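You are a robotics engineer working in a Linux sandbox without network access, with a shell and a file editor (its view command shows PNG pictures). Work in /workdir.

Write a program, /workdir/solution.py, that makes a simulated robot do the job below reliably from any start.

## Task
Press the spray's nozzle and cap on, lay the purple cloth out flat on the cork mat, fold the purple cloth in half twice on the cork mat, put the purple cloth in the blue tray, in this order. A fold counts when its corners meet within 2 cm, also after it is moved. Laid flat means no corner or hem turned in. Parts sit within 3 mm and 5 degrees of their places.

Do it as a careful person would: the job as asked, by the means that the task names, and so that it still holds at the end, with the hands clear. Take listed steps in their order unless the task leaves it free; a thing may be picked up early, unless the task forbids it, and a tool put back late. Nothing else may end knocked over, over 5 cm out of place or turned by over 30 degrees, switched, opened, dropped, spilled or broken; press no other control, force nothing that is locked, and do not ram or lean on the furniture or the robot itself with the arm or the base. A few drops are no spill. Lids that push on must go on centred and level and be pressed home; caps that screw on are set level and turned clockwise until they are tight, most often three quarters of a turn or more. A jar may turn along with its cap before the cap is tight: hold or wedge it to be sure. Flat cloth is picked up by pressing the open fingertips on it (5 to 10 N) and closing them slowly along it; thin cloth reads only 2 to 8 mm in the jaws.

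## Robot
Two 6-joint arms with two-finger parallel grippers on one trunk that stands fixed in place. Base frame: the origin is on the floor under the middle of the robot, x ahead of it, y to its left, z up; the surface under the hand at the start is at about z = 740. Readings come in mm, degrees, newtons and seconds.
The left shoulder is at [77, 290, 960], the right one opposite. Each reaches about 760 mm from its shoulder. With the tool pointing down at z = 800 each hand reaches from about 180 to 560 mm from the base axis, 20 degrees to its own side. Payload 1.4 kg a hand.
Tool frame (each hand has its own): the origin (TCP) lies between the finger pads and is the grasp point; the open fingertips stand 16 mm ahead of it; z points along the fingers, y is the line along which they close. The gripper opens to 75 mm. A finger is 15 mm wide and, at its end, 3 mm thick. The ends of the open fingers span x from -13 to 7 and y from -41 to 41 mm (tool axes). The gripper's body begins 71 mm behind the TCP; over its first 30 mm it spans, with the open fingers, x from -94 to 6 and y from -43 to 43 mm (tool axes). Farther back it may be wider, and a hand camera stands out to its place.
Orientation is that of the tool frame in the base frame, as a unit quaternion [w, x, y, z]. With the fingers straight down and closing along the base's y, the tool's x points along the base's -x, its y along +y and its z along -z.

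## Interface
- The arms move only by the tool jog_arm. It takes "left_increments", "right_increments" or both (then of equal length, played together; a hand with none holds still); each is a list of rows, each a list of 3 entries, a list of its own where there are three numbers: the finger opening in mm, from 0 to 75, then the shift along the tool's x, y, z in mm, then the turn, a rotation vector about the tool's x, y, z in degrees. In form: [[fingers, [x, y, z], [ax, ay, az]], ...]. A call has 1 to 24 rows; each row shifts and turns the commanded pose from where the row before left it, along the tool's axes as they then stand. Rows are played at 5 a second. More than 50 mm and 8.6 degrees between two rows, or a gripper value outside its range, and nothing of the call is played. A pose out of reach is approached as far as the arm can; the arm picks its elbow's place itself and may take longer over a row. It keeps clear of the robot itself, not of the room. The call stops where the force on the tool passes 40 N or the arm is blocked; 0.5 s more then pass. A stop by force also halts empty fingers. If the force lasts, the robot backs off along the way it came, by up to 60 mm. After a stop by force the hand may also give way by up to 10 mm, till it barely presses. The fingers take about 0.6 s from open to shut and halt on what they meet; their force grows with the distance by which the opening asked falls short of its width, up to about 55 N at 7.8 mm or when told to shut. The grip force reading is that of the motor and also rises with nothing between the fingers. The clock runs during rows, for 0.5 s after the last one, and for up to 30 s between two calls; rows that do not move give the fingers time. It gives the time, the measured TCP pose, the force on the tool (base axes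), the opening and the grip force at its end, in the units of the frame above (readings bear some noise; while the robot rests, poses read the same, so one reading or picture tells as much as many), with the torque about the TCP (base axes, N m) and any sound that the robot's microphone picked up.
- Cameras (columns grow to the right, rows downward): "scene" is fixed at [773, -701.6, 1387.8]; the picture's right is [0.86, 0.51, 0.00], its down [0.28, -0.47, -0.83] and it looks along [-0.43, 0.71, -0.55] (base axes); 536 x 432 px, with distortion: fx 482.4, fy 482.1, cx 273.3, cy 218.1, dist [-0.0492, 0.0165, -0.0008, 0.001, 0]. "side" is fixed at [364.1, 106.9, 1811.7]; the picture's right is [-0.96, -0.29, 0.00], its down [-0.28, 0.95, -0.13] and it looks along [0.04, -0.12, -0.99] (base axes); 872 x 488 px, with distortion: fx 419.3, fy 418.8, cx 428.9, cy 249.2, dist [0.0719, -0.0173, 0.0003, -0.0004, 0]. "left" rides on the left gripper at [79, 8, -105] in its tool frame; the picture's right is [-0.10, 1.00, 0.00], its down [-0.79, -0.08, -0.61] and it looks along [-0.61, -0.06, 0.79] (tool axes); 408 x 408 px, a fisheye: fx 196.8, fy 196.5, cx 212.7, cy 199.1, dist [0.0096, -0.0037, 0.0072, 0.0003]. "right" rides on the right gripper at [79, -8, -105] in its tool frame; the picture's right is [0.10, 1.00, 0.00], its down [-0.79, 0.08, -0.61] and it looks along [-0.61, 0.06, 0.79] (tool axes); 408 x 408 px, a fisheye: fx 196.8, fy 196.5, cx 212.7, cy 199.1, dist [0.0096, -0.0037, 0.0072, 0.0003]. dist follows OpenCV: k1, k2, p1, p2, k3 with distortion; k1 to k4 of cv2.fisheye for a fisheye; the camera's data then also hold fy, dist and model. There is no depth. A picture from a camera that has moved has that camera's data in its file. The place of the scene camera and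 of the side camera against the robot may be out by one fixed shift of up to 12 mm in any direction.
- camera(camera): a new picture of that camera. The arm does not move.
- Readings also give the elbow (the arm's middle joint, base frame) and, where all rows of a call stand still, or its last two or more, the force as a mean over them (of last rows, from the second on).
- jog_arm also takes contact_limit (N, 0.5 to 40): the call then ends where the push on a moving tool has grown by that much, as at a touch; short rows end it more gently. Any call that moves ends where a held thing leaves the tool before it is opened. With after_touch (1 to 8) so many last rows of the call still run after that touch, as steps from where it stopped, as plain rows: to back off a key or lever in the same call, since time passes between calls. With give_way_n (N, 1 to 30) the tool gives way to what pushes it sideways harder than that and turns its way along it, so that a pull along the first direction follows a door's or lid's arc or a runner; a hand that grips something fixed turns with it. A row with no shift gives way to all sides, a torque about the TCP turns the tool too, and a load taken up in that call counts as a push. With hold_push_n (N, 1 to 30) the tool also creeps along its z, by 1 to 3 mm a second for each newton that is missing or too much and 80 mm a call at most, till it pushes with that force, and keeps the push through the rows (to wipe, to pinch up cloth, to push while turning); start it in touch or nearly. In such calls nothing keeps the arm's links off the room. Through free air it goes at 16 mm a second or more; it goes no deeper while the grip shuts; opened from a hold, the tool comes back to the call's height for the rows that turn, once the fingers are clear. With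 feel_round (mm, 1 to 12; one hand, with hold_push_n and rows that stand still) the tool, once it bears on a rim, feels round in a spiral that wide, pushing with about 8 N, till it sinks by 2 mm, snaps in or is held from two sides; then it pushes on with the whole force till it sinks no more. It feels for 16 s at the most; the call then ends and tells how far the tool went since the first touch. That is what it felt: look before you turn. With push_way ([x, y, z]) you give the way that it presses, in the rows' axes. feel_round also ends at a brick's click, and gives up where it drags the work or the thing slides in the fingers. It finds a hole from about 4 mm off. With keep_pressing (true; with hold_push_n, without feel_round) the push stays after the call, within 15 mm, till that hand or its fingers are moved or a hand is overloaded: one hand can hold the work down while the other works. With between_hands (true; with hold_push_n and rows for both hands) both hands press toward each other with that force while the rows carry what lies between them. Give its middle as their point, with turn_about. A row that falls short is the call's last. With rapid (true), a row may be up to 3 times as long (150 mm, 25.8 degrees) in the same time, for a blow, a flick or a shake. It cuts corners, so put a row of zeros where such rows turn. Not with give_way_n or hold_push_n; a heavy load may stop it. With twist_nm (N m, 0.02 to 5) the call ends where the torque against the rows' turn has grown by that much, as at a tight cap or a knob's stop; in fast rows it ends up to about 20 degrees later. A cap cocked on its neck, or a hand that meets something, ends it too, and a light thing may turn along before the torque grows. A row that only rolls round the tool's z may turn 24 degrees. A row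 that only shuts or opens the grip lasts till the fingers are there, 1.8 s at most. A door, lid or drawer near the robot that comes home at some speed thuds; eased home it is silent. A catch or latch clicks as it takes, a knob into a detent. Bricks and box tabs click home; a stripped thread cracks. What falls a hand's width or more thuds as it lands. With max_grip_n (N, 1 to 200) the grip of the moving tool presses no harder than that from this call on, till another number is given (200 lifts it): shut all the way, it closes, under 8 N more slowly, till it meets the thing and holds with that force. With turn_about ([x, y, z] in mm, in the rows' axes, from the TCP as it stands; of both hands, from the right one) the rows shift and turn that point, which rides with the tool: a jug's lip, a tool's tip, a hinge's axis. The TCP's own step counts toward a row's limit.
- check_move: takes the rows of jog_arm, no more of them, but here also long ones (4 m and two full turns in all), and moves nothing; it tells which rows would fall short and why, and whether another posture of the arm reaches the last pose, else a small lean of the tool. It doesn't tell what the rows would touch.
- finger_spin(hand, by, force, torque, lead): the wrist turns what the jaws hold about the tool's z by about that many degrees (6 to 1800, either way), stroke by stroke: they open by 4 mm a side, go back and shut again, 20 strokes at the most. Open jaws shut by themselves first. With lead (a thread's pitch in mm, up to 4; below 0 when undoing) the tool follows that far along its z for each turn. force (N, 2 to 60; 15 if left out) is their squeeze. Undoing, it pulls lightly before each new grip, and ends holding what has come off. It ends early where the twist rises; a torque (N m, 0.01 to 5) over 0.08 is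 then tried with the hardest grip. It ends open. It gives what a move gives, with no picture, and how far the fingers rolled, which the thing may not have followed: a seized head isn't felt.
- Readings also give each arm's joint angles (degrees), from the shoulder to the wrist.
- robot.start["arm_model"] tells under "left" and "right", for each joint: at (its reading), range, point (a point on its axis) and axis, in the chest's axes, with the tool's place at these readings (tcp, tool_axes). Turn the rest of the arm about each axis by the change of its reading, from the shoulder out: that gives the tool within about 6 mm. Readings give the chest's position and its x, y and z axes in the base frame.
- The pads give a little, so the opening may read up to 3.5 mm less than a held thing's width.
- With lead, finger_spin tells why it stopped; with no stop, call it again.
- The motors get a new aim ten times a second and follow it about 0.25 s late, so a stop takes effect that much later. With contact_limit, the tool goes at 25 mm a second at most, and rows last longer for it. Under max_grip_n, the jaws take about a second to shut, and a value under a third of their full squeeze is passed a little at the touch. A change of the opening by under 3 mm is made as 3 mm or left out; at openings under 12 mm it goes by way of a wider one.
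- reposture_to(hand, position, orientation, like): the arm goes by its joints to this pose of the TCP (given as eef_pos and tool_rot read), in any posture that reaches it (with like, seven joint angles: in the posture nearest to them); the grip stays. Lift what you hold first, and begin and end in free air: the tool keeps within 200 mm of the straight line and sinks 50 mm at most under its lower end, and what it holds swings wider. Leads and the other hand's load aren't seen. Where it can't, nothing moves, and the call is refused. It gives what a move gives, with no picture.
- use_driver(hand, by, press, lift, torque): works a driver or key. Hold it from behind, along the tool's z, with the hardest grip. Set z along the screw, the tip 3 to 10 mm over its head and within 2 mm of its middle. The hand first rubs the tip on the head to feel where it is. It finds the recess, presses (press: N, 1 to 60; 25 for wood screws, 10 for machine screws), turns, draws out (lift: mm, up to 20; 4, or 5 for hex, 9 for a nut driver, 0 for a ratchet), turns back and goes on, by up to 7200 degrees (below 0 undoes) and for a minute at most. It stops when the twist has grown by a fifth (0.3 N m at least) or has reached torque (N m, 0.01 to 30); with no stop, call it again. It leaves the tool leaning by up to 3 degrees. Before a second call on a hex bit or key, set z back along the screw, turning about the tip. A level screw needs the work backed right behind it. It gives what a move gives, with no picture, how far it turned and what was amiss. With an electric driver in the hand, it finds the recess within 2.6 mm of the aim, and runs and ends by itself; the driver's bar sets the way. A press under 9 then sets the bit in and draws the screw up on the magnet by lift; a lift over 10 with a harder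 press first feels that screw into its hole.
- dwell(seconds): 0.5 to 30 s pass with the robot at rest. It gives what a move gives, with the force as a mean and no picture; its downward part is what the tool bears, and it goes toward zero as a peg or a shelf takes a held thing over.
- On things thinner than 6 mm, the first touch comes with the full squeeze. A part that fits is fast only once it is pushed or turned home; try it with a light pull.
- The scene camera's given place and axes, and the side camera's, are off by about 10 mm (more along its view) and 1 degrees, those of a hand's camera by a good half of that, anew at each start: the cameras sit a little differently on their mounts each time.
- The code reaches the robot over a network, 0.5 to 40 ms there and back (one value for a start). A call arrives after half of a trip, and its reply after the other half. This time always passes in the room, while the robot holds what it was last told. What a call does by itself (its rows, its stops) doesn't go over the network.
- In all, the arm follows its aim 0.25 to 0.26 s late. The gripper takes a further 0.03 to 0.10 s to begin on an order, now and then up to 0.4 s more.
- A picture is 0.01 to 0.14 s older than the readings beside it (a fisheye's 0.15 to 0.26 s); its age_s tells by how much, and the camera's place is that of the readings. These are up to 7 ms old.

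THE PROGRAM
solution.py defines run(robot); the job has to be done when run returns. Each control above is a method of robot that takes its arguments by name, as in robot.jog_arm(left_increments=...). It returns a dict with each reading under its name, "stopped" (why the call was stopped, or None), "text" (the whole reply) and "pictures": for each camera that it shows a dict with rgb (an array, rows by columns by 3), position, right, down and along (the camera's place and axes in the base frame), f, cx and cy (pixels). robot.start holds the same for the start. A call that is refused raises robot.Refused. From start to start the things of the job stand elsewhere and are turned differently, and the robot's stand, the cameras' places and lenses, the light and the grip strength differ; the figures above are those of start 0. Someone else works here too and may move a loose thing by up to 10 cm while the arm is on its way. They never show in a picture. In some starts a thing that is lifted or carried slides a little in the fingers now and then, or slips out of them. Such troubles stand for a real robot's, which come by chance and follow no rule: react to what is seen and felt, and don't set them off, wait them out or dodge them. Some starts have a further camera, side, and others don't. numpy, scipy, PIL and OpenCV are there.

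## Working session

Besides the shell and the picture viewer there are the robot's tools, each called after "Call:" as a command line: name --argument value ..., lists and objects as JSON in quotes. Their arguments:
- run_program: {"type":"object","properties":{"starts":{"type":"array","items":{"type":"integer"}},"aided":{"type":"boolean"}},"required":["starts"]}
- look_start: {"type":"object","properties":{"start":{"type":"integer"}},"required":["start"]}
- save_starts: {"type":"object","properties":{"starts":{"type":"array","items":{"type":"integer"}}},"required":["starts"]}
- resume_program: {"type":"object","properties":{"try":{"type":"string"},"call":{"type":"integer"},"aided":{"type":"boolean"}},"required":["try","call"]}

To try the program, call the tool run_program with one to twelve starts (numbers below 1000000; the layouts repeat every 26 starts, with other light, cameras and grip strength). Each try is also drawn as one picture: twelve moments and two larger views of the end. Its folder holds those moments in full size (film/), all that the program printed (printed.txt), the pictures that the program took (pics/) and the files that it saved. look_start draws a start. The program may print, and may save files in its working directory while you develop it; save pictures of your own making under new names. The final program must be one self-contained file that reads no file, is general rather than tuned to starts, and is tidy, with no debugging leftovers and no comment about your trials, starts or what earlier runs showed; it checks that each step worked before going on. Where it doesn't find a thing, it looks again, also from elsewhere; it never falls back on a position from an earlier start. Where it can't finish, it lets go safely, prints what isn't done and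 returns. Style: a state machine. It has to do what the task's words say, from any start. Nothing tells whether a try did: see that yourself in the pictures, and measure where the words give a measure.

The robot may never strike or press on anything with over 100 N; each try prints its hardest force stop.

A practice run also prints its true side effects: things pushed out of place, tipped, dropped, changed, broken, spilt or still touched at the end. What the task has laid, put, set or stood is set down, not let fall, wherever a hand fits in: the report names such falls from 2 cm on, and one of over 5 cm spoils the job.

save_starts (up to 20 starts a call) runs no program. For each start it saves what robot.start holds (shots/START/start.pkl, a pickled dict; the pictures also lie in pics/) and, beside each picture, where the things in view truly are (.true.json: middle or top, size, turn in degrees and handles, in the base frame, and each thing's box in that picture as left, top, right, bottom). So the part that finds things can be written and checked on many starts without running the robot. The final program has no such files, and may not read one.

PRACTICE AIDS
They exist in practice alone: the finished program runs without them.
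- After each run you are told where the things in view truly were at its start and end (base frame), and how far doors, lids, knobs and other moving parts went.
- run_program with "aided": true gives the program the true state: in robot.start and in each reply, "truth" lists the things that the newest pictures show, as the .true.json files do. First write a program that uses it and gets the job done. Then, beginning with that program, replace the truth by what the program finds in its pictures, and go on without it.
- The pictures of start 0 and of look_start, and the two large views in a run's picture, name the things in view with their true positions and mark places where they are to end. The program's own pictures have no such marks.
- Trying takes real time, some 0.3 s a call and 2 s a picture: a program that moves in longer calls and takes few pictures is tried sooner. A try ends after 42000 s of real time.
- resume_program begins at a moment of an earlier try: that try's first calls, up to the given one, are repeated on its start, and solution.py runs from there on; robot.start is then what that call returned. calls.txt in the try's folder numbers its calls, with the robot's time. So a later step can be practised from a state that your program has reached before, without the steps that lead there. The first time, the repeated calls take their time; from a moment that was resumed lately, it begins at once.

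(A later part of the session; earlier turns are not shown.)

```bash
cd /workdir && cat src/job.py src/main.py
```

```text
# ---------------------------------------------------------------- the job

class Job:
    """The state machine. Each state does one step, checks it and returns the next state."""

    # Places over the mat's middle (x, y outward, z) and postures (yaw, tilt, lean) from which a hand sees the mat.
    SIGHTS = [(-80, 250, 250, -20, 0, 0), (-20, 150, 200, -60, 15, 0), (40, 130, 185, 20, 25, 10), (-60, 110, 130, -90, -15, 10),
              (-60, 120, 230, 40, -10, -15), (60, 200, 220, -30, 35, 0), (-110, 170, 185, -30, 10, -20)]
    # Places (x, y from the mat's middle) and postures (yaw, tilt) from which the right hand sees the spray's parts.
    LOOKOUTS = [(-150, -230, -15, 0), (-40, -330, 35, 20), (0, -150, -45, 20), (60, -200, -10, 35), (-100, -100, 0, 10),
                (-100, -380, 60, -5), (-140, -140, -70, -15)]

    def __init__(self, robot):
        self.rig = Rig(robot)
        self.left, self.right = self.rig.arms
        self.loose = [Nozzle, Cap]
        self.bottle = self.part = self.seen = self.hold = self.goal = None
        self.held_last, self.areas = [], []
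        self.visits, self.recheck = {}, self.locate_tray

    def count(self, name, most):
        """Count one more go at something, and give up if there have been too many."""
        self.visits[name] = self.visits.get(name, 0) + 1
        if self.visits[name] > most:
            raise GiveUp(f"{name} did not work in {most} goes")
        return self.visits[name]

    def calibrate(self):
        """Find the mat, and fit both arms' models and the fixed cameras to it."""
        rig = self.rig
        self.count("finding the mat", 3)
        rig.mat = Mat.find([View(rig.picture(name)) for name in rig.fixed])
        if rig.mat is None:
            raise Failed("the mat is not to be seen")
        middle = vec(np.clip(rig.mat.centre[0], 420.0, 470.0), *rig.mat.centre[1:])
        glide(rig, {arm: home(arm) for arm in rig.arms}, {arm: [OPEN] for arm in rig.arms})
        for arm in rig.arms:
            side = arm.kin.sign
            for x, y, z, yaw, tilt, lean in self.SIGHTS:
                pose = middle + vec(x, side * y, z), tool_axes(side * yaw, tilt, side * lean)
                if arm.margin(*pose) > 2.0:
                    glide(rig, {arm: pose})
                    arm.look()
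            glide(rig, {arm: home(arm)})
            if len(arm.model.poses) < 4:
                raise Failed(f"the {arm.side} hand's camera does not show the mat")
        return self.find_parts

    def find_parts(self):
        """Look over the bench for the bottle and the loose parts."""
        rig, arm, kind = self.rig, self.right, self.loose[0]
        go = self.count(f"putting the {kind.name} on", 9)
        views = [rig.look("scene")]
        views = views if rig.fixed["scene"] is not None else []
        wanted = [each for each in (Cap, Bottle, Nozzle) if each in self.loose + [Bottle] and not isinstance(arm.held, each)]
        rig.posts = {}
        for x, y, yaw, tilt in self.LOOKOUTS:
            pose = vec(max(min(rig.mat.centre[0], 500.0) + x, 290.0), rig.mat.centre[1] + y, 985.0), tool_axes(yaw, tilt)
            if strain(arm, *pose) < 1000.0:
                glide(rig, {arm: pose}, None if arm.held else {arm: [OPEN]})
                views.append(arm.look())
            if len(views) > 3:
                found = {}
                for each in wanted:
                    found[each] = each.find(views, rig.mat, [part for part in found.values() if part])
                if all(found.values()):
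                    break
        st('found', 'bottle', 'nozzle', 'cap')
        rig.posts = {part.name: part.post for part in found.values() if part}
        if found[Bottle] is None:
            raise Failed("the bottle is not to be seen standing on the bench")
        self.bottle, self.part = found[Bottle], found.get(kind)
        self.bottle.orient(views)
        return self.push_part if arm.held else self.inspect_part if self.part else self.check_part

    def inspect_part(self):
        """See from close by how the part rests."""
        arm, part, views = self.right, self.part, []
        out = outward(arm, part.centre)
        for turn in (-35.0, 35.0, None, 90.0, -90.0):
            turn = wrap(2.0 * (heading(self.part.axis) - out)) / 2.0 if turn is None else turn
            views.append(peek(arm, part.centre, out + turn))
            if len(views) > 1:
                self.part = type(part).rested(views, self.rig.mat, part.centre, (3.5, 1.5, 0.5, 0.2))
                log('   inspect', self.part.centre, self.part.axis, [round(self.part.agreement(view), 2) for view in views])
                st('seen', part.name)
                if max(self.part.agreement(view) for view in views[-2:]) < 0.6:
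                    raise Failed(f"the {part.name} is not where it was seen")
                if self.part.orient(views):
                    self.rig.posts[part.name] = self.part.post
                    return self.take_part if self.part.axis[2] < -0.7 else self.turn_part
        raise Failed(f"the {part.name}'s open end is not to be seen")

    def turn_part(self):
        self.count(f"standing the {self.part.name} up", 8)
        self.part = turn_over(self.right, self.part)
        return self.inspect_part

    def take_part(self):
        """Pick the standing part up with a tilt of the hand that also suits the push."""
        arm, part = self.right, self.part
        picks = grasp_poses(arm, part, FINE)[1] + 0.1 * np.abs(wrap(FINE_YAWS - outward(arm, part.centre)))
        puts = pressing_costs(arm, self.bottle, part.seat + part.hold, FINE)
        costs = picks + puts.reshape(-1, 72).min(1).repeat(72) + np.abs(FINE_TILTS - 10.0)
        log('   take', yt(FINE[costs.argmin()]), costs.min(), picks[costs.argmin()])
        awkward = costs.min() > puts.min() + 100.0 or FINE_TILTS[costs.argmin()] > max(FINE_TILTS[puts.argmin()], 10.0) + 6.0
        if awkward and norm(part.centre - free_spot(self.rig, part)) > 80.0:
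            self.count(f"fetching the {part.name}", 4)
            grasp(arm, part, FINE[(picks + np.abs(FINE_TILTS - 10.0)).argmin()])
            self.part = type(part)(put_aside(arm) + UP * part.height)
            return self.inspect_part
        grasp(arm, part, FINE[costs.argmin()])
        return self.push_part

    def push_part(self):
        if not push_on(self.right, self.bottle):
            put_aside(self.right)
            raise Failed("the part did not go on the bottle")
        let_go(self.right)
        return self.check_part

    def check_part(self):
        """Measure how high the part sits on the bottle."""
        arm, bottle, kind = self.right, self.bottle, self.loose[0]
        views = [peek(arm, bottle.foot + UP * 80.0, outward(arm, bottle.centre) + turn) for turn in (55.0, -55.0)]
        bottle.fit(views, (3.0, 1.0, 0.3, 0.1))
        self.rig.posts["bottle"] = bottle.post
        seat = bottle.foot + UP * (kind.seat + kind.length / 2)
        part = kind(seat + UP * 8.0, -UP).fit(views, (3.5, 1.0, 0.3, 0.1), [UP])
        proud = part.centre[2] - seat[2]
        log('RESULT', kind.name, part.centre - seat, [round(each.agreement(view), 2) for view in views for each in (part, bottle)])
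        st('end', kind.name, 'bottle')
        if max(part.agreement(view) for view in views) < 0.45:
            raise Failed(f"the {kind.name} is not on the bottle")
        if proud > 1.8 and self.count(f"pressing the {kind.name} home", 99) <= 3:
            press_home(arm, bottle, kind)
            return self.check_part
        if proud > 3.0:
            raise GiveUp(f"the {kind.name} sits {proud:.0f} mm too high")
        self.loose.pop(0)
        return self.find_parts if self.loose else self.locate_tray

    def locate_tray(self):
        self.count("finding the tray", 4)
        self.rig.tray = find_tray(self.rig)
        return self.look_at_cloth

    def shun_bottle(self, margin):
        place, radius, top = self.bottle.post
        self.rig.posts = {"bottle": (place, radius + margin, top + margin / 2.0 - Cap.length),
                          "cap": (place, Cap.radius + margin, top + margin / 2.0)}

    def on_mat(self, points):
        return (np.abs(self.rig.mat.local(points)) < MAT_HALF + 6.0).all()

    def near_holds(self, quad):
        return {arm: Hold.on(quad, along(0.0), along(-90.0 * arm.kin.sign), PAR['depth1']) for arm in self.rig.arms}

    def look_at_cloth(self):
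        """Tell from the cloth's outline whether it lies flat on the mat, or else how to open it further."""
        self.count("laying the cloth flat", 70)
        self.recheck = self.look_at_cloth
        self.shun_bottle(22.0)
        seen = self.seen = survey(self.rig)
        quad = Quad(seen)
        show(seen, quad, 'look')
        leeway = min(sum(area > 0.9 for area in self.areas), 3)
        straight = quad.sides.min() > SIDE - 20.0 - leeway and max(quad.gaps.max(), quad.wobble) < 13.5 + leeway / 2.0
        if straight and seen.area > 0.928 - 0.003 * leeway and self.on_mat(quad.corners) and rake_postures(self.near_holds(quad))[2] < 1000.0:
            self.held_last, self.areas = [], []
            return self.fold_first
        self.areas.append(seen.area)
        stuck = len(self.areas) > 4 and max(self.areas[-4:]) < min(max(self.areas[:-4]) + 0.03, 0.88)
        away = np.abs(self.rig.mat.local(seen.centre)).max() > 170.0
        return self.fetch_cloth if stuck or away else self.spread_cloth

    def fetch_cloth(self):
        """Bring the cloth to the mat with one hand, which also shakes its folds out."""
        self.held_last, self.areas = [], []
        fetch(self.rig, self.seen, sorted(self.seen.corners, key=lambda corner: norm(corner.point - self.rig.mat.centre) + corner.angle))
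        return self.look_at_cloth

    def spread_cloth(self):
        """Spread the cloth from two corners. While it stays doubled, pinch farther in, which takes the upper layer alone."""
        doubled = len(self.areas) > 1 and self.areas[-1] < min(self.areas[-2] + 0.05, 0.72)
        draw('spread')
        if doubled:
            return self.spread_from(self.seen.corners, 46.0, 44.0)
        return self.spread_from(self.seen.corners, *((20.0, 36.0) if self.seen.area > 0.66 else (26.0, 44.0)), self.seen.area > PAR['rakefrom'])

    def spread_from(self, corners, depth, opening, by_edges=False):
        rig = self.rig
        grips = choose_grips(rig, self.seen, corners, self.held_last, depth, by_edges)
        if grips is None:
            return self.fetch_cloth
        unlike, tips, postures, holds = grips
        mark(tips, unlike, holds)
        self.held_last = list(tips.values())
        if holds:
            self.held_last = spread_by_edges(rig, self.seen, holds)
        else:
            self.held_last = spread_by_pinches(rig, self.seen, tips, postures, opening)
        return self.look_at_cloth

    def fold_first(self):
        """Fold the near edge onto the far one, and leave the strip at the near side of the mat."""
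        rig, quad = self.rig, Quad(self.seen)
        self.count("folding the cloth", 14)
        before(); draw('fold1')
        self.shun_bottle(8.0)
        holds = self.near_holds(quad)
        take(rig, self.seen, holds)
        goals = {arm: Hold.on(quad, along(180.0), hold.side, hold.depth) for arm, hold in holds.items()}
        fold_away(rig, holds, goals, max(quad.corners[:, 0].max() - strip_edge(rig), 0.0))
        nudge(rig, goals, 55.0, PAR['push5'])
        return self.check_first

    def check_first(self):
        """Where one half juts out beyond the other, the outline is wider or longer than half the cloth."""
        self.recheck = self.check_first
        self.seen = survey(self.rig)
        quad = Quad(self.seen)
        show(self.seen, quad, 'fold1')
        short, long = np.sort(quad.sides).reshape(2, 2)
        if not (self.on_mat(quad.corners) and 135.0 < short[0] and short[1] < PAR['short'] and SIDE - 14.0 < long[0] and long[1] < SIDE + PAR['long']):
            return self.start_over("the first fold's corners do not meet", self.open_strip)
        return self.take_end

    def open_strip(self):
        """Spread the once folded cloth from the corners of its upper half."""
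        return self.spread_from([corner for corner in self.seen.corners if corner.point[0] > self.seen.centre[0]], 36.0, 44.0)

    def open_square(self):
        """Shake the twice folded cloth out from the loose corner of its top layer."""
        loose = along(-45.0 if self.on_mat(self.seen.centre) else -110.0)
        fetch(self.rig, self.seen, sorted(self.seen.corners, key=lambda corner: -corner.point @ loose), 42.0)
        return self.look_at_cloth

    def take_end(self):
        """Take the strip's left end by its loose corners."""
        draw('fold2')
        self.hold, self.goal = (Hold.on(Quad(self.seen), along(way), along(180.0), PAR['depth2'], PAR['inset2']) for way in (-90.0, 90.0))
        self.goal.sight(self.seen.views)
        take_pair(self.rig, self.seen, self.hold)
        self.goal.depth = self.hold.depth
        return self.fold_second

    def fold_second(self):
        """Fold the strip's left end onto its right one."""
        fold_across(self.rig, self.hold, self.goal)
        nudge(self.rig, {self.right: self.goal}, 45.0, PAR['push5'])
        return self.check_second

    def neat(self, quad):
        """Whether an outline is that of four layers with their corners together."""
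        return 128.0 < quad.sides.min() and quad.sides.max() < PAR['quarter']

    def check_second(self):
        self.recheck = self.check_second
        self.seen = survey(self.rig)
        quad = Quad(self.seen)
        show(self.seen, quad, 'fold2')
        if not (self.on_mat(quad.corners) and self.neat(quad)):
            return self.start_over("the second fold's corners do not meet", self.open_square)
        return self.stow_cloth

    def stow_cloth(self):
        rig = self.rig
        self.count("putting the cloth in the tray", 10)
        rig.tray = find_tray(rig)
        draw('stow')
        way = take_apex(rig, self.seen, self.left)
        self.recheck = self.look_at_cloth
        tow(rig, self.left, way)
        return self.check_tray

    def check_tray(self):
        """See that the cloth lies inside the tray and is still folded."""
        rig = self.rig
        self.recheck = self.check_tray
        views = list(over_tray(rig, [(30.0, 230.0, 25.0), (20.0, 370.0, -10.0)]))
        seen = outline_in(views, self.seen.plan, Tray.FLOOR + 3.0)
        if seen is None:
            return self.start_over("the cloth is not in the tray", self.look_at_cloth)
        self.seen = seen
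        quad = Quad(seen)
        show(seen, quad, 'tray')
        if np.abs(rig.tray.local(seen.points)).max() > Tray.HALF + 4.0 or not self.neat(quad):
            return self.start_over("the cloth does not lie folded in the tray", self.open_square)
        return self.finish

    def start_over(self, reason, state):
        print(f"{reason}: laying it out again")
        self.held_last, self.areas, self.recheck = [], [], self.look_at_cloth
        return state

    def finish(self):
        glide(self.rig, {arm: home(arm) for arm in self.rig.arms})
        print("The nozzle and the cap are on, and the cloth lies in the tray, folded twice.")

    def recover(self):
        """Get the hands clear after a step that did not work, and start again from what is to be seen."""
        rig = self.rig
        if rig.mat is None:
            return self.calibrate
        if not self.loose:
            self.put_cloth_down()
        for arm in rig.arms:
            if arm.held is None and arm.width < 30.0:
                arm.fingers(arm.width + 20.0, 3)
            if arm.point[2] < 940.0:
                arm.move(at_height(arm.point, min(arm.point[2] + 100.0, 950.0)), arm.axes, step=15.0)
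        return self.find_parts if self.loose else self.recheck

    def put_cloth_down(self):
        """Lay down a cloth that is still held."""
        arms = holding(self.rig)
        if len(arms) == 2:
            self.rig.play({arm: path(arm.aimed, tip_pose(at_height(tip_of(arm.aimed), MAT_Z + 25.0), arm.aimed[1]), 20.0) for arm in arms})
            release(self.rig, arms)
        elif arms:
            other = self.left if arms[0] is self.right else self.right
            glide(self.rig, {other: home(other)}, {other: [OPEN]})
            drape(self.rig, arms[0])

    def stand_down(self, reason):
        """Let go of everything safely and tell what is left undone."""
        try:
            if self.right.held is not None:
                put_aside(self.right)
            self.recover()
        except (Failed, self.rig.robot.Refused) as trouble:
            print(f"The hands could not be got clear: {trouble}")
        undone = [f"the {kind.name} is not on" for kind in self.loose] + ["the cloth does not lie folded twice in the tray"]
        print(f"Not done: {', '.join(undone)} ({reason}).")


def run(robot):
    job = Job(robot)
    state = job.calibrate
    try:
        while state is not None:
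            try:
                state = state()
            except (Failed, robot.Refused) as trouble:
                print(f"{state.__name__}: {trouble}")
                job.count("recovering", 60)
                state = job.recover
    except GiveUp as reason:
        job.stand_down(reason)
```

```bash
cd /workdir && cat src/exp_base.py src/exp_job.py src/exp_fold3.py
```

```text
import random
def tc(): return np.array([world(c) for c in T('cloth')['own_corners']])
def yt(A): return int(heading(-A[:,0])),int(round(np.degrees(np.arcsin(-A[2,0]))))
def spy(tag):
    if MATTRUE[0] is None or not globals().get('SPY'): return
    W[0].rig.look('scene').tag=tag; log('   spy',tag,[(int(norm(tc()-tip_of(a.pose)).argmin()),ints(min(tc()-tip_of(a.pose),key=norm)),a.width) for a in W[0].rig.arms],ints(tc()))
LAST={}
import random
def LEAN():
    LAST['lean']=random.choice(globals().get('LEANS',[0.,25.])); return LAST['lean']
def before():
    if MATTRUE[0] is not None: LAST['before']=tc()
def px(plan,p): return tuple(np.int32(np.array(plan.xy.shape[:2])-1-(np.asarray(p)[:2]-plan.low))[::-1].tolist())
def save_top():
    im=LAST['im']; plan=LAST['plan']; c=LAST['c']
    u,v=px(plan,c); u=int(np.clip(u,240,im.shape[1]-240)); v=int(np.clip(v,220,im.shape[0]-220))
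    out=im[v-220:v+220,u-240:u+240].copy()
    cv2.putText(out,LAST['text'],(5,432),0,.7,(0,255,255),2); cv2.imwrite(LAST['file'],out)
def mark(tips,unlike,holds=None):
    for p in tips.values(): cv2.circle(LAST['im'],px(LAST['plan'],p),9,(0,255,0),2)
    LAST['text']+=f' u{unlike:.0f}'+' R'*bool(holds); save_top()
    if MATTRUE[0] is not None: log('   choose'+'R'*bool(holds),round(unlike),[(int(norm(tc()-p).argmin()),int(norm(tc()-p).min())) for p in tips.values()])
def show(o,q,tag):
    plan=o.plan; view=o.views[0]
    im=np.clip(plan.of(view,view.image,745)[::-1,::-1,::-1]*190,0,255).astype(np.uint8).copy()
    for p in o.points[::4]: cv2.circle(im,px(plan,p),0,(0,255,255),-1)
    for k in o.corners: cv2.putText(im,str(int(k.angle)),px(plan,k.point-k.inward*16),0,.55,(255,255,255),1)
    text=f'{tag} a{o.area:.2f}'
    log('   QUAD',tag,'area',round(o.area,3),'sides',q.sides,'gaps',q.gaps,'wob',round(q.wobble,1))
    if MATTRUE[0] is not None:
        C=tc(); t=T('cloth'); text+=f" o{t['lies_open']}"
        for i,p in enumerate(C):
            cv2.circle(im,px(plan,p),4,(0,0,255),-1);cv2.putText(im,f'{i}:{int(p[2]-743)}',px(plan,p+[-16,0,0]),0,.55,(0,0,255),1)
        log('   TRUE',tag,t['lies_open'],'top',t['top_z'],'sides',norm(C-np.roll(C,-1,0)).round(),'z',(C[:,2]-743).round())
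        if tag=='fold1' and 'before' in LAST:
            B=LAST['before']; far=np.argsort(-B[:,0]); prs=[(i,min(far[2:],key=lambda j:abs(B[j,1]-B[i,1]))) for i in sorted(far[:2],key=lambda i:-B[i,1])]
            LAST['m1']=max(norm(C[i]-C[j]) for i,j in prs); LAST['prs']=prs; log('   MISS1',ints(prs),[ints(C[i]-C[j]) for i,j in prs])
            text+=' m'+str([int(norm(C[i]-C[j])) for i,j in prs])
        if tag in('fold2','tray') and 'prs' in LAST:
            (a,b),(c,d)=LAST['prs']; m=int(norm(C[:,None]-C).max())
            log('   MISS2',tag,'max',m,'first',[ints(C[i]-C[j]) for i,j in LAST['prs']],'second',[ints(C[i]-C[j]) for i,j in ((c,a),(d,b))])
            text+=f' m{m}'; LAST['m2']=m
    LAST.update(im=im,plan=plan,text=text,c=o.centre,file=f'top_{NCALL[0]:04d}.png'); save_top()
    for v in o.views: v.tag='survey_'+tag
    closeups(q,tag)
PAR=dict(want1=0.,want2=0.,g3=0.,short=170.,long=30.,quarter=180.,skew=0.,taut=0,ease=-3.)
PROFS=dict(old=[(35.,30.),(0.,14.)],high=[(24.,75.),(7.,32.),(0.,12.)])
BASE=dict(jaws='t',jw=.3,depth=26.,open=44.,prof=PROFS['high'],ease=-3.)
PAR.update(BASE)
def draw(what,good=True):
    c=random.choice; v={}
    if not globals().get('DRAW'): return
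    if what=='spread':
        PAR.update(BASE)
        if good:
            v=dict(c([dict(jaws='t',depth=26.,open=44.),dict(jaws='t',depth=20.,open=36.),dict(jaws='y',depth=24.,open=38.,jw=1.),dict(jaws='r',depth=26.,open=40.,jw=1.)]),p=c(['old','high','high']),ease=c([-8.,-3.]))
            PAR['prof']=PROFS[v['p']]
    if what=='fold1': v=dict(taut=c([0,-3.]),ease=-3.,want1=c([0.,4.]))
    if what=='fold2': v=dict(skew=c([0.,8.,16.]),want2=4.)
    PAR.update(v); log('DRAW',what,v)
def ints(a): return str(np.round(a).astype(int).tolist()).replace(' ','')
def truehalves(arm,way):
    if MATTRUE[0] is None: return ''
    d=tc()-tip_of(arm.pose); return ints(d@way)+ints(d@np.cross(way,UP))
def rel(tag,arms,way,wish):
    if MATTRUE[0] is None or not globals().get('SPY'): return
    v=W[0].rig.look('scene'); v.tag=tag; d=tc()-at_height(np.mean([tip_of(a.pose) for a in arms],0),743)
    log('   ',tag,int(angle_between(arms[0].axes,wish)),'along',ints(d@way),'out',ints(d@np.cross(way,UP)),'z',ints(d[:,2]),'w',[a.width for a in arms])
def closeup(arm,point,yaw,tag):
    pts=at_height(point,787.)+45*np.stack([np.cos(np.radians(YAWS)),np.sin(np.radians(YAWS)),0*YAWS],-1)
    cost=np.abs(wrap(YAWS-yaw))+2*np.abs(TILTS-20)+strain(arm,pts,POSTURES,(0.,60.)); k=cost.argmin()
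    if cost[k]>1000: return log('   no closeup')
    other=[a for a in arm.rig.arms if a is not arm][0]
    glide(arm.rig,{arm:(pts[k]+UP*70,POSTURES[k]),other:home(other)}); arm.move(pts[k],POSTURES[k]); v=arm.look(); v.tag='close_'+tag; arm.shift(UP*70)
def closeups(q,tag):
    rig=W[0].rig
    if not globals().get('CLOSE'): return
    if tag=='fold1' and q.sides.min()<175:
        closeup(rig.left,q.corners[(q.corners@vec(1,1,0)).argmax()],-120,tag); closeup(rig.right,q.corners[(q.corners@vec(1,-1,0)).argmax()],120,tag)
    if tag=='fold2' and q.sides.max()<190:
        closeup(rig.right,q.corners[(q.corners@vec(1,-1,0)).argmax()],120,tag)
def next_variant():
    for i,v in enumerate(globals().get('VARIANTS',[])):
        try: os.mkdir(f'/tmp/var_{TAG}_{i}')
        except FileExistsError: continue
        PAR.update(v); log('VARIANT',v); return
def tag(v,t): v.tag=t
def tw(n): return world(T(n)['centre'])
def st(tag,*names):
    if MATTRUE[0] is None: return
    log('   ',tag,[(n,tw(n).round(1).tolist(),T(n).get('yaw'),T(n).get('tilt')) for n in names if any(n in k for k in W[0].truth)])
def misalign(arm,held,bottle):
    if MATTRUE[0] is None: return
    believed=arm.point+arm.axes@held.centre-bottle.centre; true=tw(held.name)-tw('bottle')+UP*13.5
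    e=true-believed; a=unit(np.cross(arm.axes[:,1],UP))
    log('   MISALIGN ahead',round(e@a,1),'side',round(e@arm.axes[:,1],1),'z',round(e[2],1),yt(arm.axes))
def print(*a): log('PRINT',*a)
def experiment(w,rig,extra):
    G=globals()
    if rig is None: job=Job(w); w.rig=job.rig; name='calibrate'
    else: job,name=extra
    name=(rig and G.get('FORCE')) or name
    state=getattr(job,name); next_variant()
    if rig is not None and getattr(job,'bottle',None) is None and not job.loose: job.bottle=Bottle(tw('bottle')-UP*13.5)
    if not hasattr(job.rig,'tray'): job.rig.tray=None
    if rig is not None: job.recheck=job.look_at_cloth if job.rig.tray else job.locate_tray
    for a in job.rig.arms: a.__dict__.setdefault('empty',SHUT)
    if G.get('SHUTS') and rig is None:
        for i in range(99):
            try: os.mkdir(f'/tmp/var_{TAG}_s{i}'); G['SHUT']=SHUTS[i%len(SHUTS)]; log('SHUT',SHUT); break
            except FileExistsError: pass
    if not hasattr(job,'seen'):
        job.seen=survey(job.rig) if not job.loose and name not in('look_at_cloth','fold_second') else None
    now=lambda: getattr(job.rig,'reply',{'t':0})['t']
    try:
        while state and state.__name__ not in STOP and now()<G.get('TMAX',400):
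            log('STATE',state.__name__,now())
            try: state=state()
            except (Failed,w.Refused) as e:
                log('FAILED',e); state=None if G.get('NOREC') else job.recover
            if state and state.__name__=='find_parts' and G.get('NOSPRAY'):
                job.loose=[]; job.bottle=Bottle(tw('bottle')-UP*13.5); state=job.locate_tray
            if state and state.__name__=='finish' and G.get('LOOP'): log('DONE',now()); job.visits={}; state=job.start_over('again',job.open_square)
            if state and G.get('LOOP') and MATTRUE[0] is not None:
                if state.__name__=='take_end' and LAST.get('m1',0)>24: state=job.start_over('miss1',job.open_strip)
                if state.__name__=='stow_cloth' and LAST.get('m2',0)>36: state=job.start_over('miss2',job.open_square)
            if state and state.__name__ in CHECK: checkpoint(state.__name__,(job,state.__name__))
    except GiveUp as e: job.stand_down(e)
    log('END',now(),job.visits)

def at_corner(hold, e=None):
    if MATTRUE[0] is None: return ''
    C = tc(); e = hold.corner if e is None else e
    d = np.column_stack([(C - e) @ hold.way, (C - e) @ hold.side, C[:, 2] - e[2]]); return ' '.join(f'{i}:{ints(d[i])}' for i in range(4) if norm(d[i]) < 80)
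def ytl(A):
    L=np.degrees(np.arcsin(A[2,1])); return yt(A)+(int(round(L)),)
def lying(tag, holds, pic=True):
    if MATTRUE[0] is None: return log('   ',tag,*[ytl(a.axes) for a in holds])
    W[0].rig.look('scene').tag = tag
    for a in holds:
        if pic and globals().get('HANDS'): a.glimpse().tag = tag
    log('   ', tag, *[f'{a.side[0]} w{a.width} {ytl(a.axes)} ' + at_corner(h) for a, h in holds.items()])
def held(tag, holds):
    if MATTRUE[0] is None: return log('   ',tag,*[ytl(a.axes) for a in holds],round(gap(*[balls(a,*a.pose) for a in W[0].rig.arms])) if W[0] else '')
    W[0].rig.look('scene').tag = tag
    log('   ', tag, *[f'{a.side[0]} w{a.width} {ytl(a.axes)} ' + at_corner(h, tip_of(a.pose)) for a, h in holds.items()])
def both(tag, arm, hold, goal, wish):
    miss=int(angle_between(arm.axes,wish))
    if MATTRUE[0] is None: return log('   ',tag,ytl(arm.axes),miss)
    W[0].rig.look('scene').tag = tag
    log('   ', tag, f'w{arm.width}', miss, at_corner(hold, tip_of(arm.pose)), '|', at_corner(goal))

def draw(what,*a):
    if not globals().get('DRAW'): return
    v={k:random.choice(o) for k,o in DRAW.get(what,{}).items()}
    if v: PAR.update(v); log('DRAW',what,v)
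PAR.update(dips=(1.3,2.4),pushes=(7.,10.),far=430.,overs=(6.,-4.),in3=26.,g3=40.,lean3=0.,fall3=(20.,0.),h3=[22,26,32,42,52,58,58,58],prof3=((110.,58.),(58.,50.),(22.,30.),(0.,14.)),hx=11.,lean1=15.,pre=20.,depth1=21.,depth2=20.,fall2=(20.,30.),
  arc2=[[(20,65,.98,-5,5,-5),(45,90,.98,-20,10,-10)],[(70,75,.98,-35,15,-15),(90,58,.98,-45,20,-15)],[(110,50,.98,-45,25,-15)],[(130,46,.98,-35,30,-15)],[(150,42,.98,-22,35,-15)],[(168,32,.99,-8,40,-15),(180,14,1.,0,40,-15)]])
def stack(tag,arm):
    if MATTRUE[0] is None: return log('   ',tag,ytl(arm.axes))
    W[0].rig.look('scene').tag=tag; C=tc(); (a,b),(c,d)=LAST['prs']; C=C[[a,b,d,c]]
    log('   ',tag,f'w{arm.width}',ytl(arm.axes),'grip',ints(C[3]-tip_of(arm.pose)),'DAB-C',*[ints(p-C[3]) for p in C[:3]],'max',int(norm(C[:,None]-C).max()))

PAR.update(how3='stroke',more2=2.,fine=(20.,36.),overs=(6.,2.))
def closeups(q,tag):
    rig=W[0].rig
    if not globals().get('CLOSE') or tag=='look': return
    todo=[]
    if tag=='fold1' and q.sides.min()<175: todo=[(vec(1,1,0),45.,55.),(vec(1,-1,0),-45.,55.)]
    if tag in('fold2','tray') and q.sides.max()<200: todo=[(vec(1,-1,0),b,e) for b,e in ((-45.,45.),(-100.,45.),(-70.,75.))]
    for d,b,e in todo:
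        p=q.corners[(q.corners@d).argmax()]
        try: v=eye_on(rig,p-10*d,b,e)
        except Failed as x: v=None
        if v is None: log('   no closeup',b,e); continue
        v.tag='close_'+tag; v.mount=(q.corners,p); w=v.origin-p; log('   closeup',tag,int(heading(w)),int(np.degrees(np.arcsin(unit(w)[2]))),int(norm(w)))
    if todo:
        glide(rig,{a:home(a) for a in rig.arms}); v=rig.look('scene'); v.tag='far_'+tag; v.mount=(q.corners,p)
PAR.update(lean2=40.,sink1=6.)
def arcs(a,b,c): return [[(20,65,a,-5,5,-5),(45,90,a,-20,10,-10)],[(70,75,b,-35,15,-15),(90,58,b,-45,20,-15)],[(110,50,c,-45,25,-15)],[(130,46,c,-35,30,-15)],[(150,42,.98,-22,35,-15)],[(168,32,.99,-8,40,-15),(180,14,1.,0,40,-15)]]
PAR.update(dips=(1.3,1.6),pushes=(7.,20.),leads=(2.,3.),slack=(0.,8.,16.),arc2=arcs(.9,.92,.95))
PAR.update(fall1=(22.,(9.,5.),24.),fall2=(18.,(11.,8.),28.),fall3=(20.,(0.,5.)))
PAR.update(rakefrom=0.,depth0=21.,again=60.,fall0=(22.,(9.,5.),20.),out2=5.,overs=(6.,4.))
def eye_on(rig, point, bearing, elevation, distance=170.0):
    """A view of a point from as near as a hand's camera gets to a bearing and an elevation, or None."""
    options = []
    for arm in rig.arms:
        mount = arm.model.camera_mount()[0]
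        for turn, more, farther in ((0, 0, 0), (-15, 0, 0), (15, 0, 0), (0, 15, 0), (0, 0, 60), (-30, 0, 40), (30, 0, 40), (0, 15, 90)):
            way = along(bearing + turn) * np.cos(np.radians(elevation + more)) + UP * np.sin(np.radians(elevation + more))
            points, sight = point + way * (distance + farther) - POSTURES @ mount, -way @ POSTURES
            cost = strain(arm, points, POSTURES, (0.0, -30.0)) + abs(turn) + more + 0.3 * farther + 0.1 * np.abs(TILTS - 20.0)
            cost += 40.0 * np.abs(sight[:, 1]) + 1000.0 * ((sight[:, 0] < -0.45) | (sight[:, 0] > 0.2) | (sight[:, 2] < 0.7))
            options.append((cost.min(), arm, points[cost.argmin()], POSTURES[cost.argmin()]))
    cost, arm, *pose = min(options, key=lambda option: option[0])
    if cost > 1000.0:
        return None
    glide(rig, {each: pose if each is arm else home(each) for each in rig.arms}, {arm: [OPEN]})
    return arm.look()

def stack(tag,arm,wish=None):
    miss='' if wish is None else int(angle_between(arm.axes,wish))
    if MATTRUE[0] is None: return log('   ',tag,ytl(arm.axes),miss)
    W[0].rig.look('scene').tag=tag; C=tc(); (a,b),(c,d)=LAST['prs']; C=C[[a,b,d,c]]
    R=rot(2,-45.-heading(C.mean(0)-tw('cloth')))
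    log('   ',tag,f'w{arm.width}',ytl(arm.axes),miss,'turn',int(heading(C.mean(0)-tw('cloth'))+45),'DAB-C',*[ints(R@(p-C[3])) for p in C[:3]],'max',int(norm(C[:,None]-C).max()))
PAR.update(lead3=3.,fall3=(16.,(0.,5.)))

LYAW,LTILT=(g.ravel() for g in np.meshgrid(np.arange(-30.,31.,10.),np.arange(50.,76.,5.)))
def low_plan(rig, point, bearings, height=27.):
    options=[]
    for arm in rig.arms:
        if arm in holding(rig): continue
        mount=arm.model.camera_mount()[0]
        for bearing in bearings:
            for turn in (0,-12,12,-24,24):
                for distance,more in ((95.,0.),(130.,0.),(170.,8.),(210.,20.)):
                    axes=tool_axes(bearing+turn+LYAW,LTILT)
                    points=at_height(point,MAT_Z+height+more)-along(bearing+turn)*distance-axes@mount
                    cost=strain(arm,points,axes,(0.,60.,120.))+2*abs(turn)+0.3*distance+0.3*np.abs(LYAW)+1000.*(points[:,2]-lowest_tip(axes)<MAT_Z+32.)
                    options.append((cost.min(),arm,points[cost.argmin()],axes[cost.argmin()],bearing+turn,distance))
    return min(options,key=lambda o:o[0])
def low_view(rig, point, bearings):
    cost,arm,p,A,b,d=low_plan(rig,point,bearings)
    log('   low',ints(bearings),round(cost),arm.side,yt(A),b,d)
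    if cost>1000: return None
    glide(rig,{each:(p+UP*120.,A) if each is arm else home(each) for each in rig.arms if each not in holding(rig)},{arm:[OPEN]})
    arm.move(p+UP*12.,A,20.); settle(rig,{arm:(p,A)})
    v=arm.glimpse(); arm.move(p+UP*120.,A)
    return v
PAR.update(out1=8.,dip2=1.6,inset2=20.,overs=(2.5,8.),out2=1.)
def closeups(q,tag):
    if not globals().get('CLOSE') or tag!='fold2' or q.sides.max()>200: return
    p=q.corners[(q.corners@vec(1,-1,0)).argmax()]
    try: v=low_view(W[0].rig,p,(45.,))
    except Failed as x: v=None
    if v is not None: v.tag='low'; v.mount=(q.corners,p)
CORNER=[(-230,-215,24),(-150,-146,52),(-70,-70,52),(22,22,40),(12,80,30)]
ASIDE=[(-190,-260,24),(-60,-190,44),(0,-110,54),(12,-20,48),(10,80,30)]
PAR.update(track=CORNER,yaws=((-150.,20.,70.),(-60.,-20.,0.)),parts=(-130.,-10.),depth4=24.,less=(-8.,4.,16.,28.))
def nip(tag,arm,way):
    if MATTRUE[0] is None: return log('   ',tag,arm.width)
    W[0].rig.look('scene').tag=tag; C=tc(); (a,b),(c,d)=LAST['prs']; C=C[[a,b,d,c]]
    if globals().get('HANDS'): arm.glimpse().tag=tag
    log('   ',tag,f'w{arm.width}',round(arm.force[2]),'DABC',*[ints(rot(2,-heading(way))@(p-at_height(tip_of(arm.pose),743))) for p in C],'max',int(norm(C[:,None]-C).max()),int(norm((C[:,None]-C)[...,:2]).max()))
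PAR.update(out1=(3.,7.),overs=(14.,16.),tilt5=10.,past=6.,push5=3.,yaws=((-200.,-20.,70.),(-60.,-22.,0.)),track=[(-230,-215,24),(-150,-146,52),(-70,-70,52),(24,22,40),(22,78,30)])
ARC=dict(slow=arcs(.9,.92,.95),fast=[sum(arcs(.9,.92,.95)[:5],[]),arcs(.9,.92,.95)[5]])
def draw(what,*a):
    if not globals().get('DRAW'): return
    v={k:random.choice(o) for k,o in DRAW.get(what,{}).items()}
    if v: PAR.update(v); log('DRAW',what,v)
    if 'arc' in v: PAR['arc2']=ARC[v['arc']]
```

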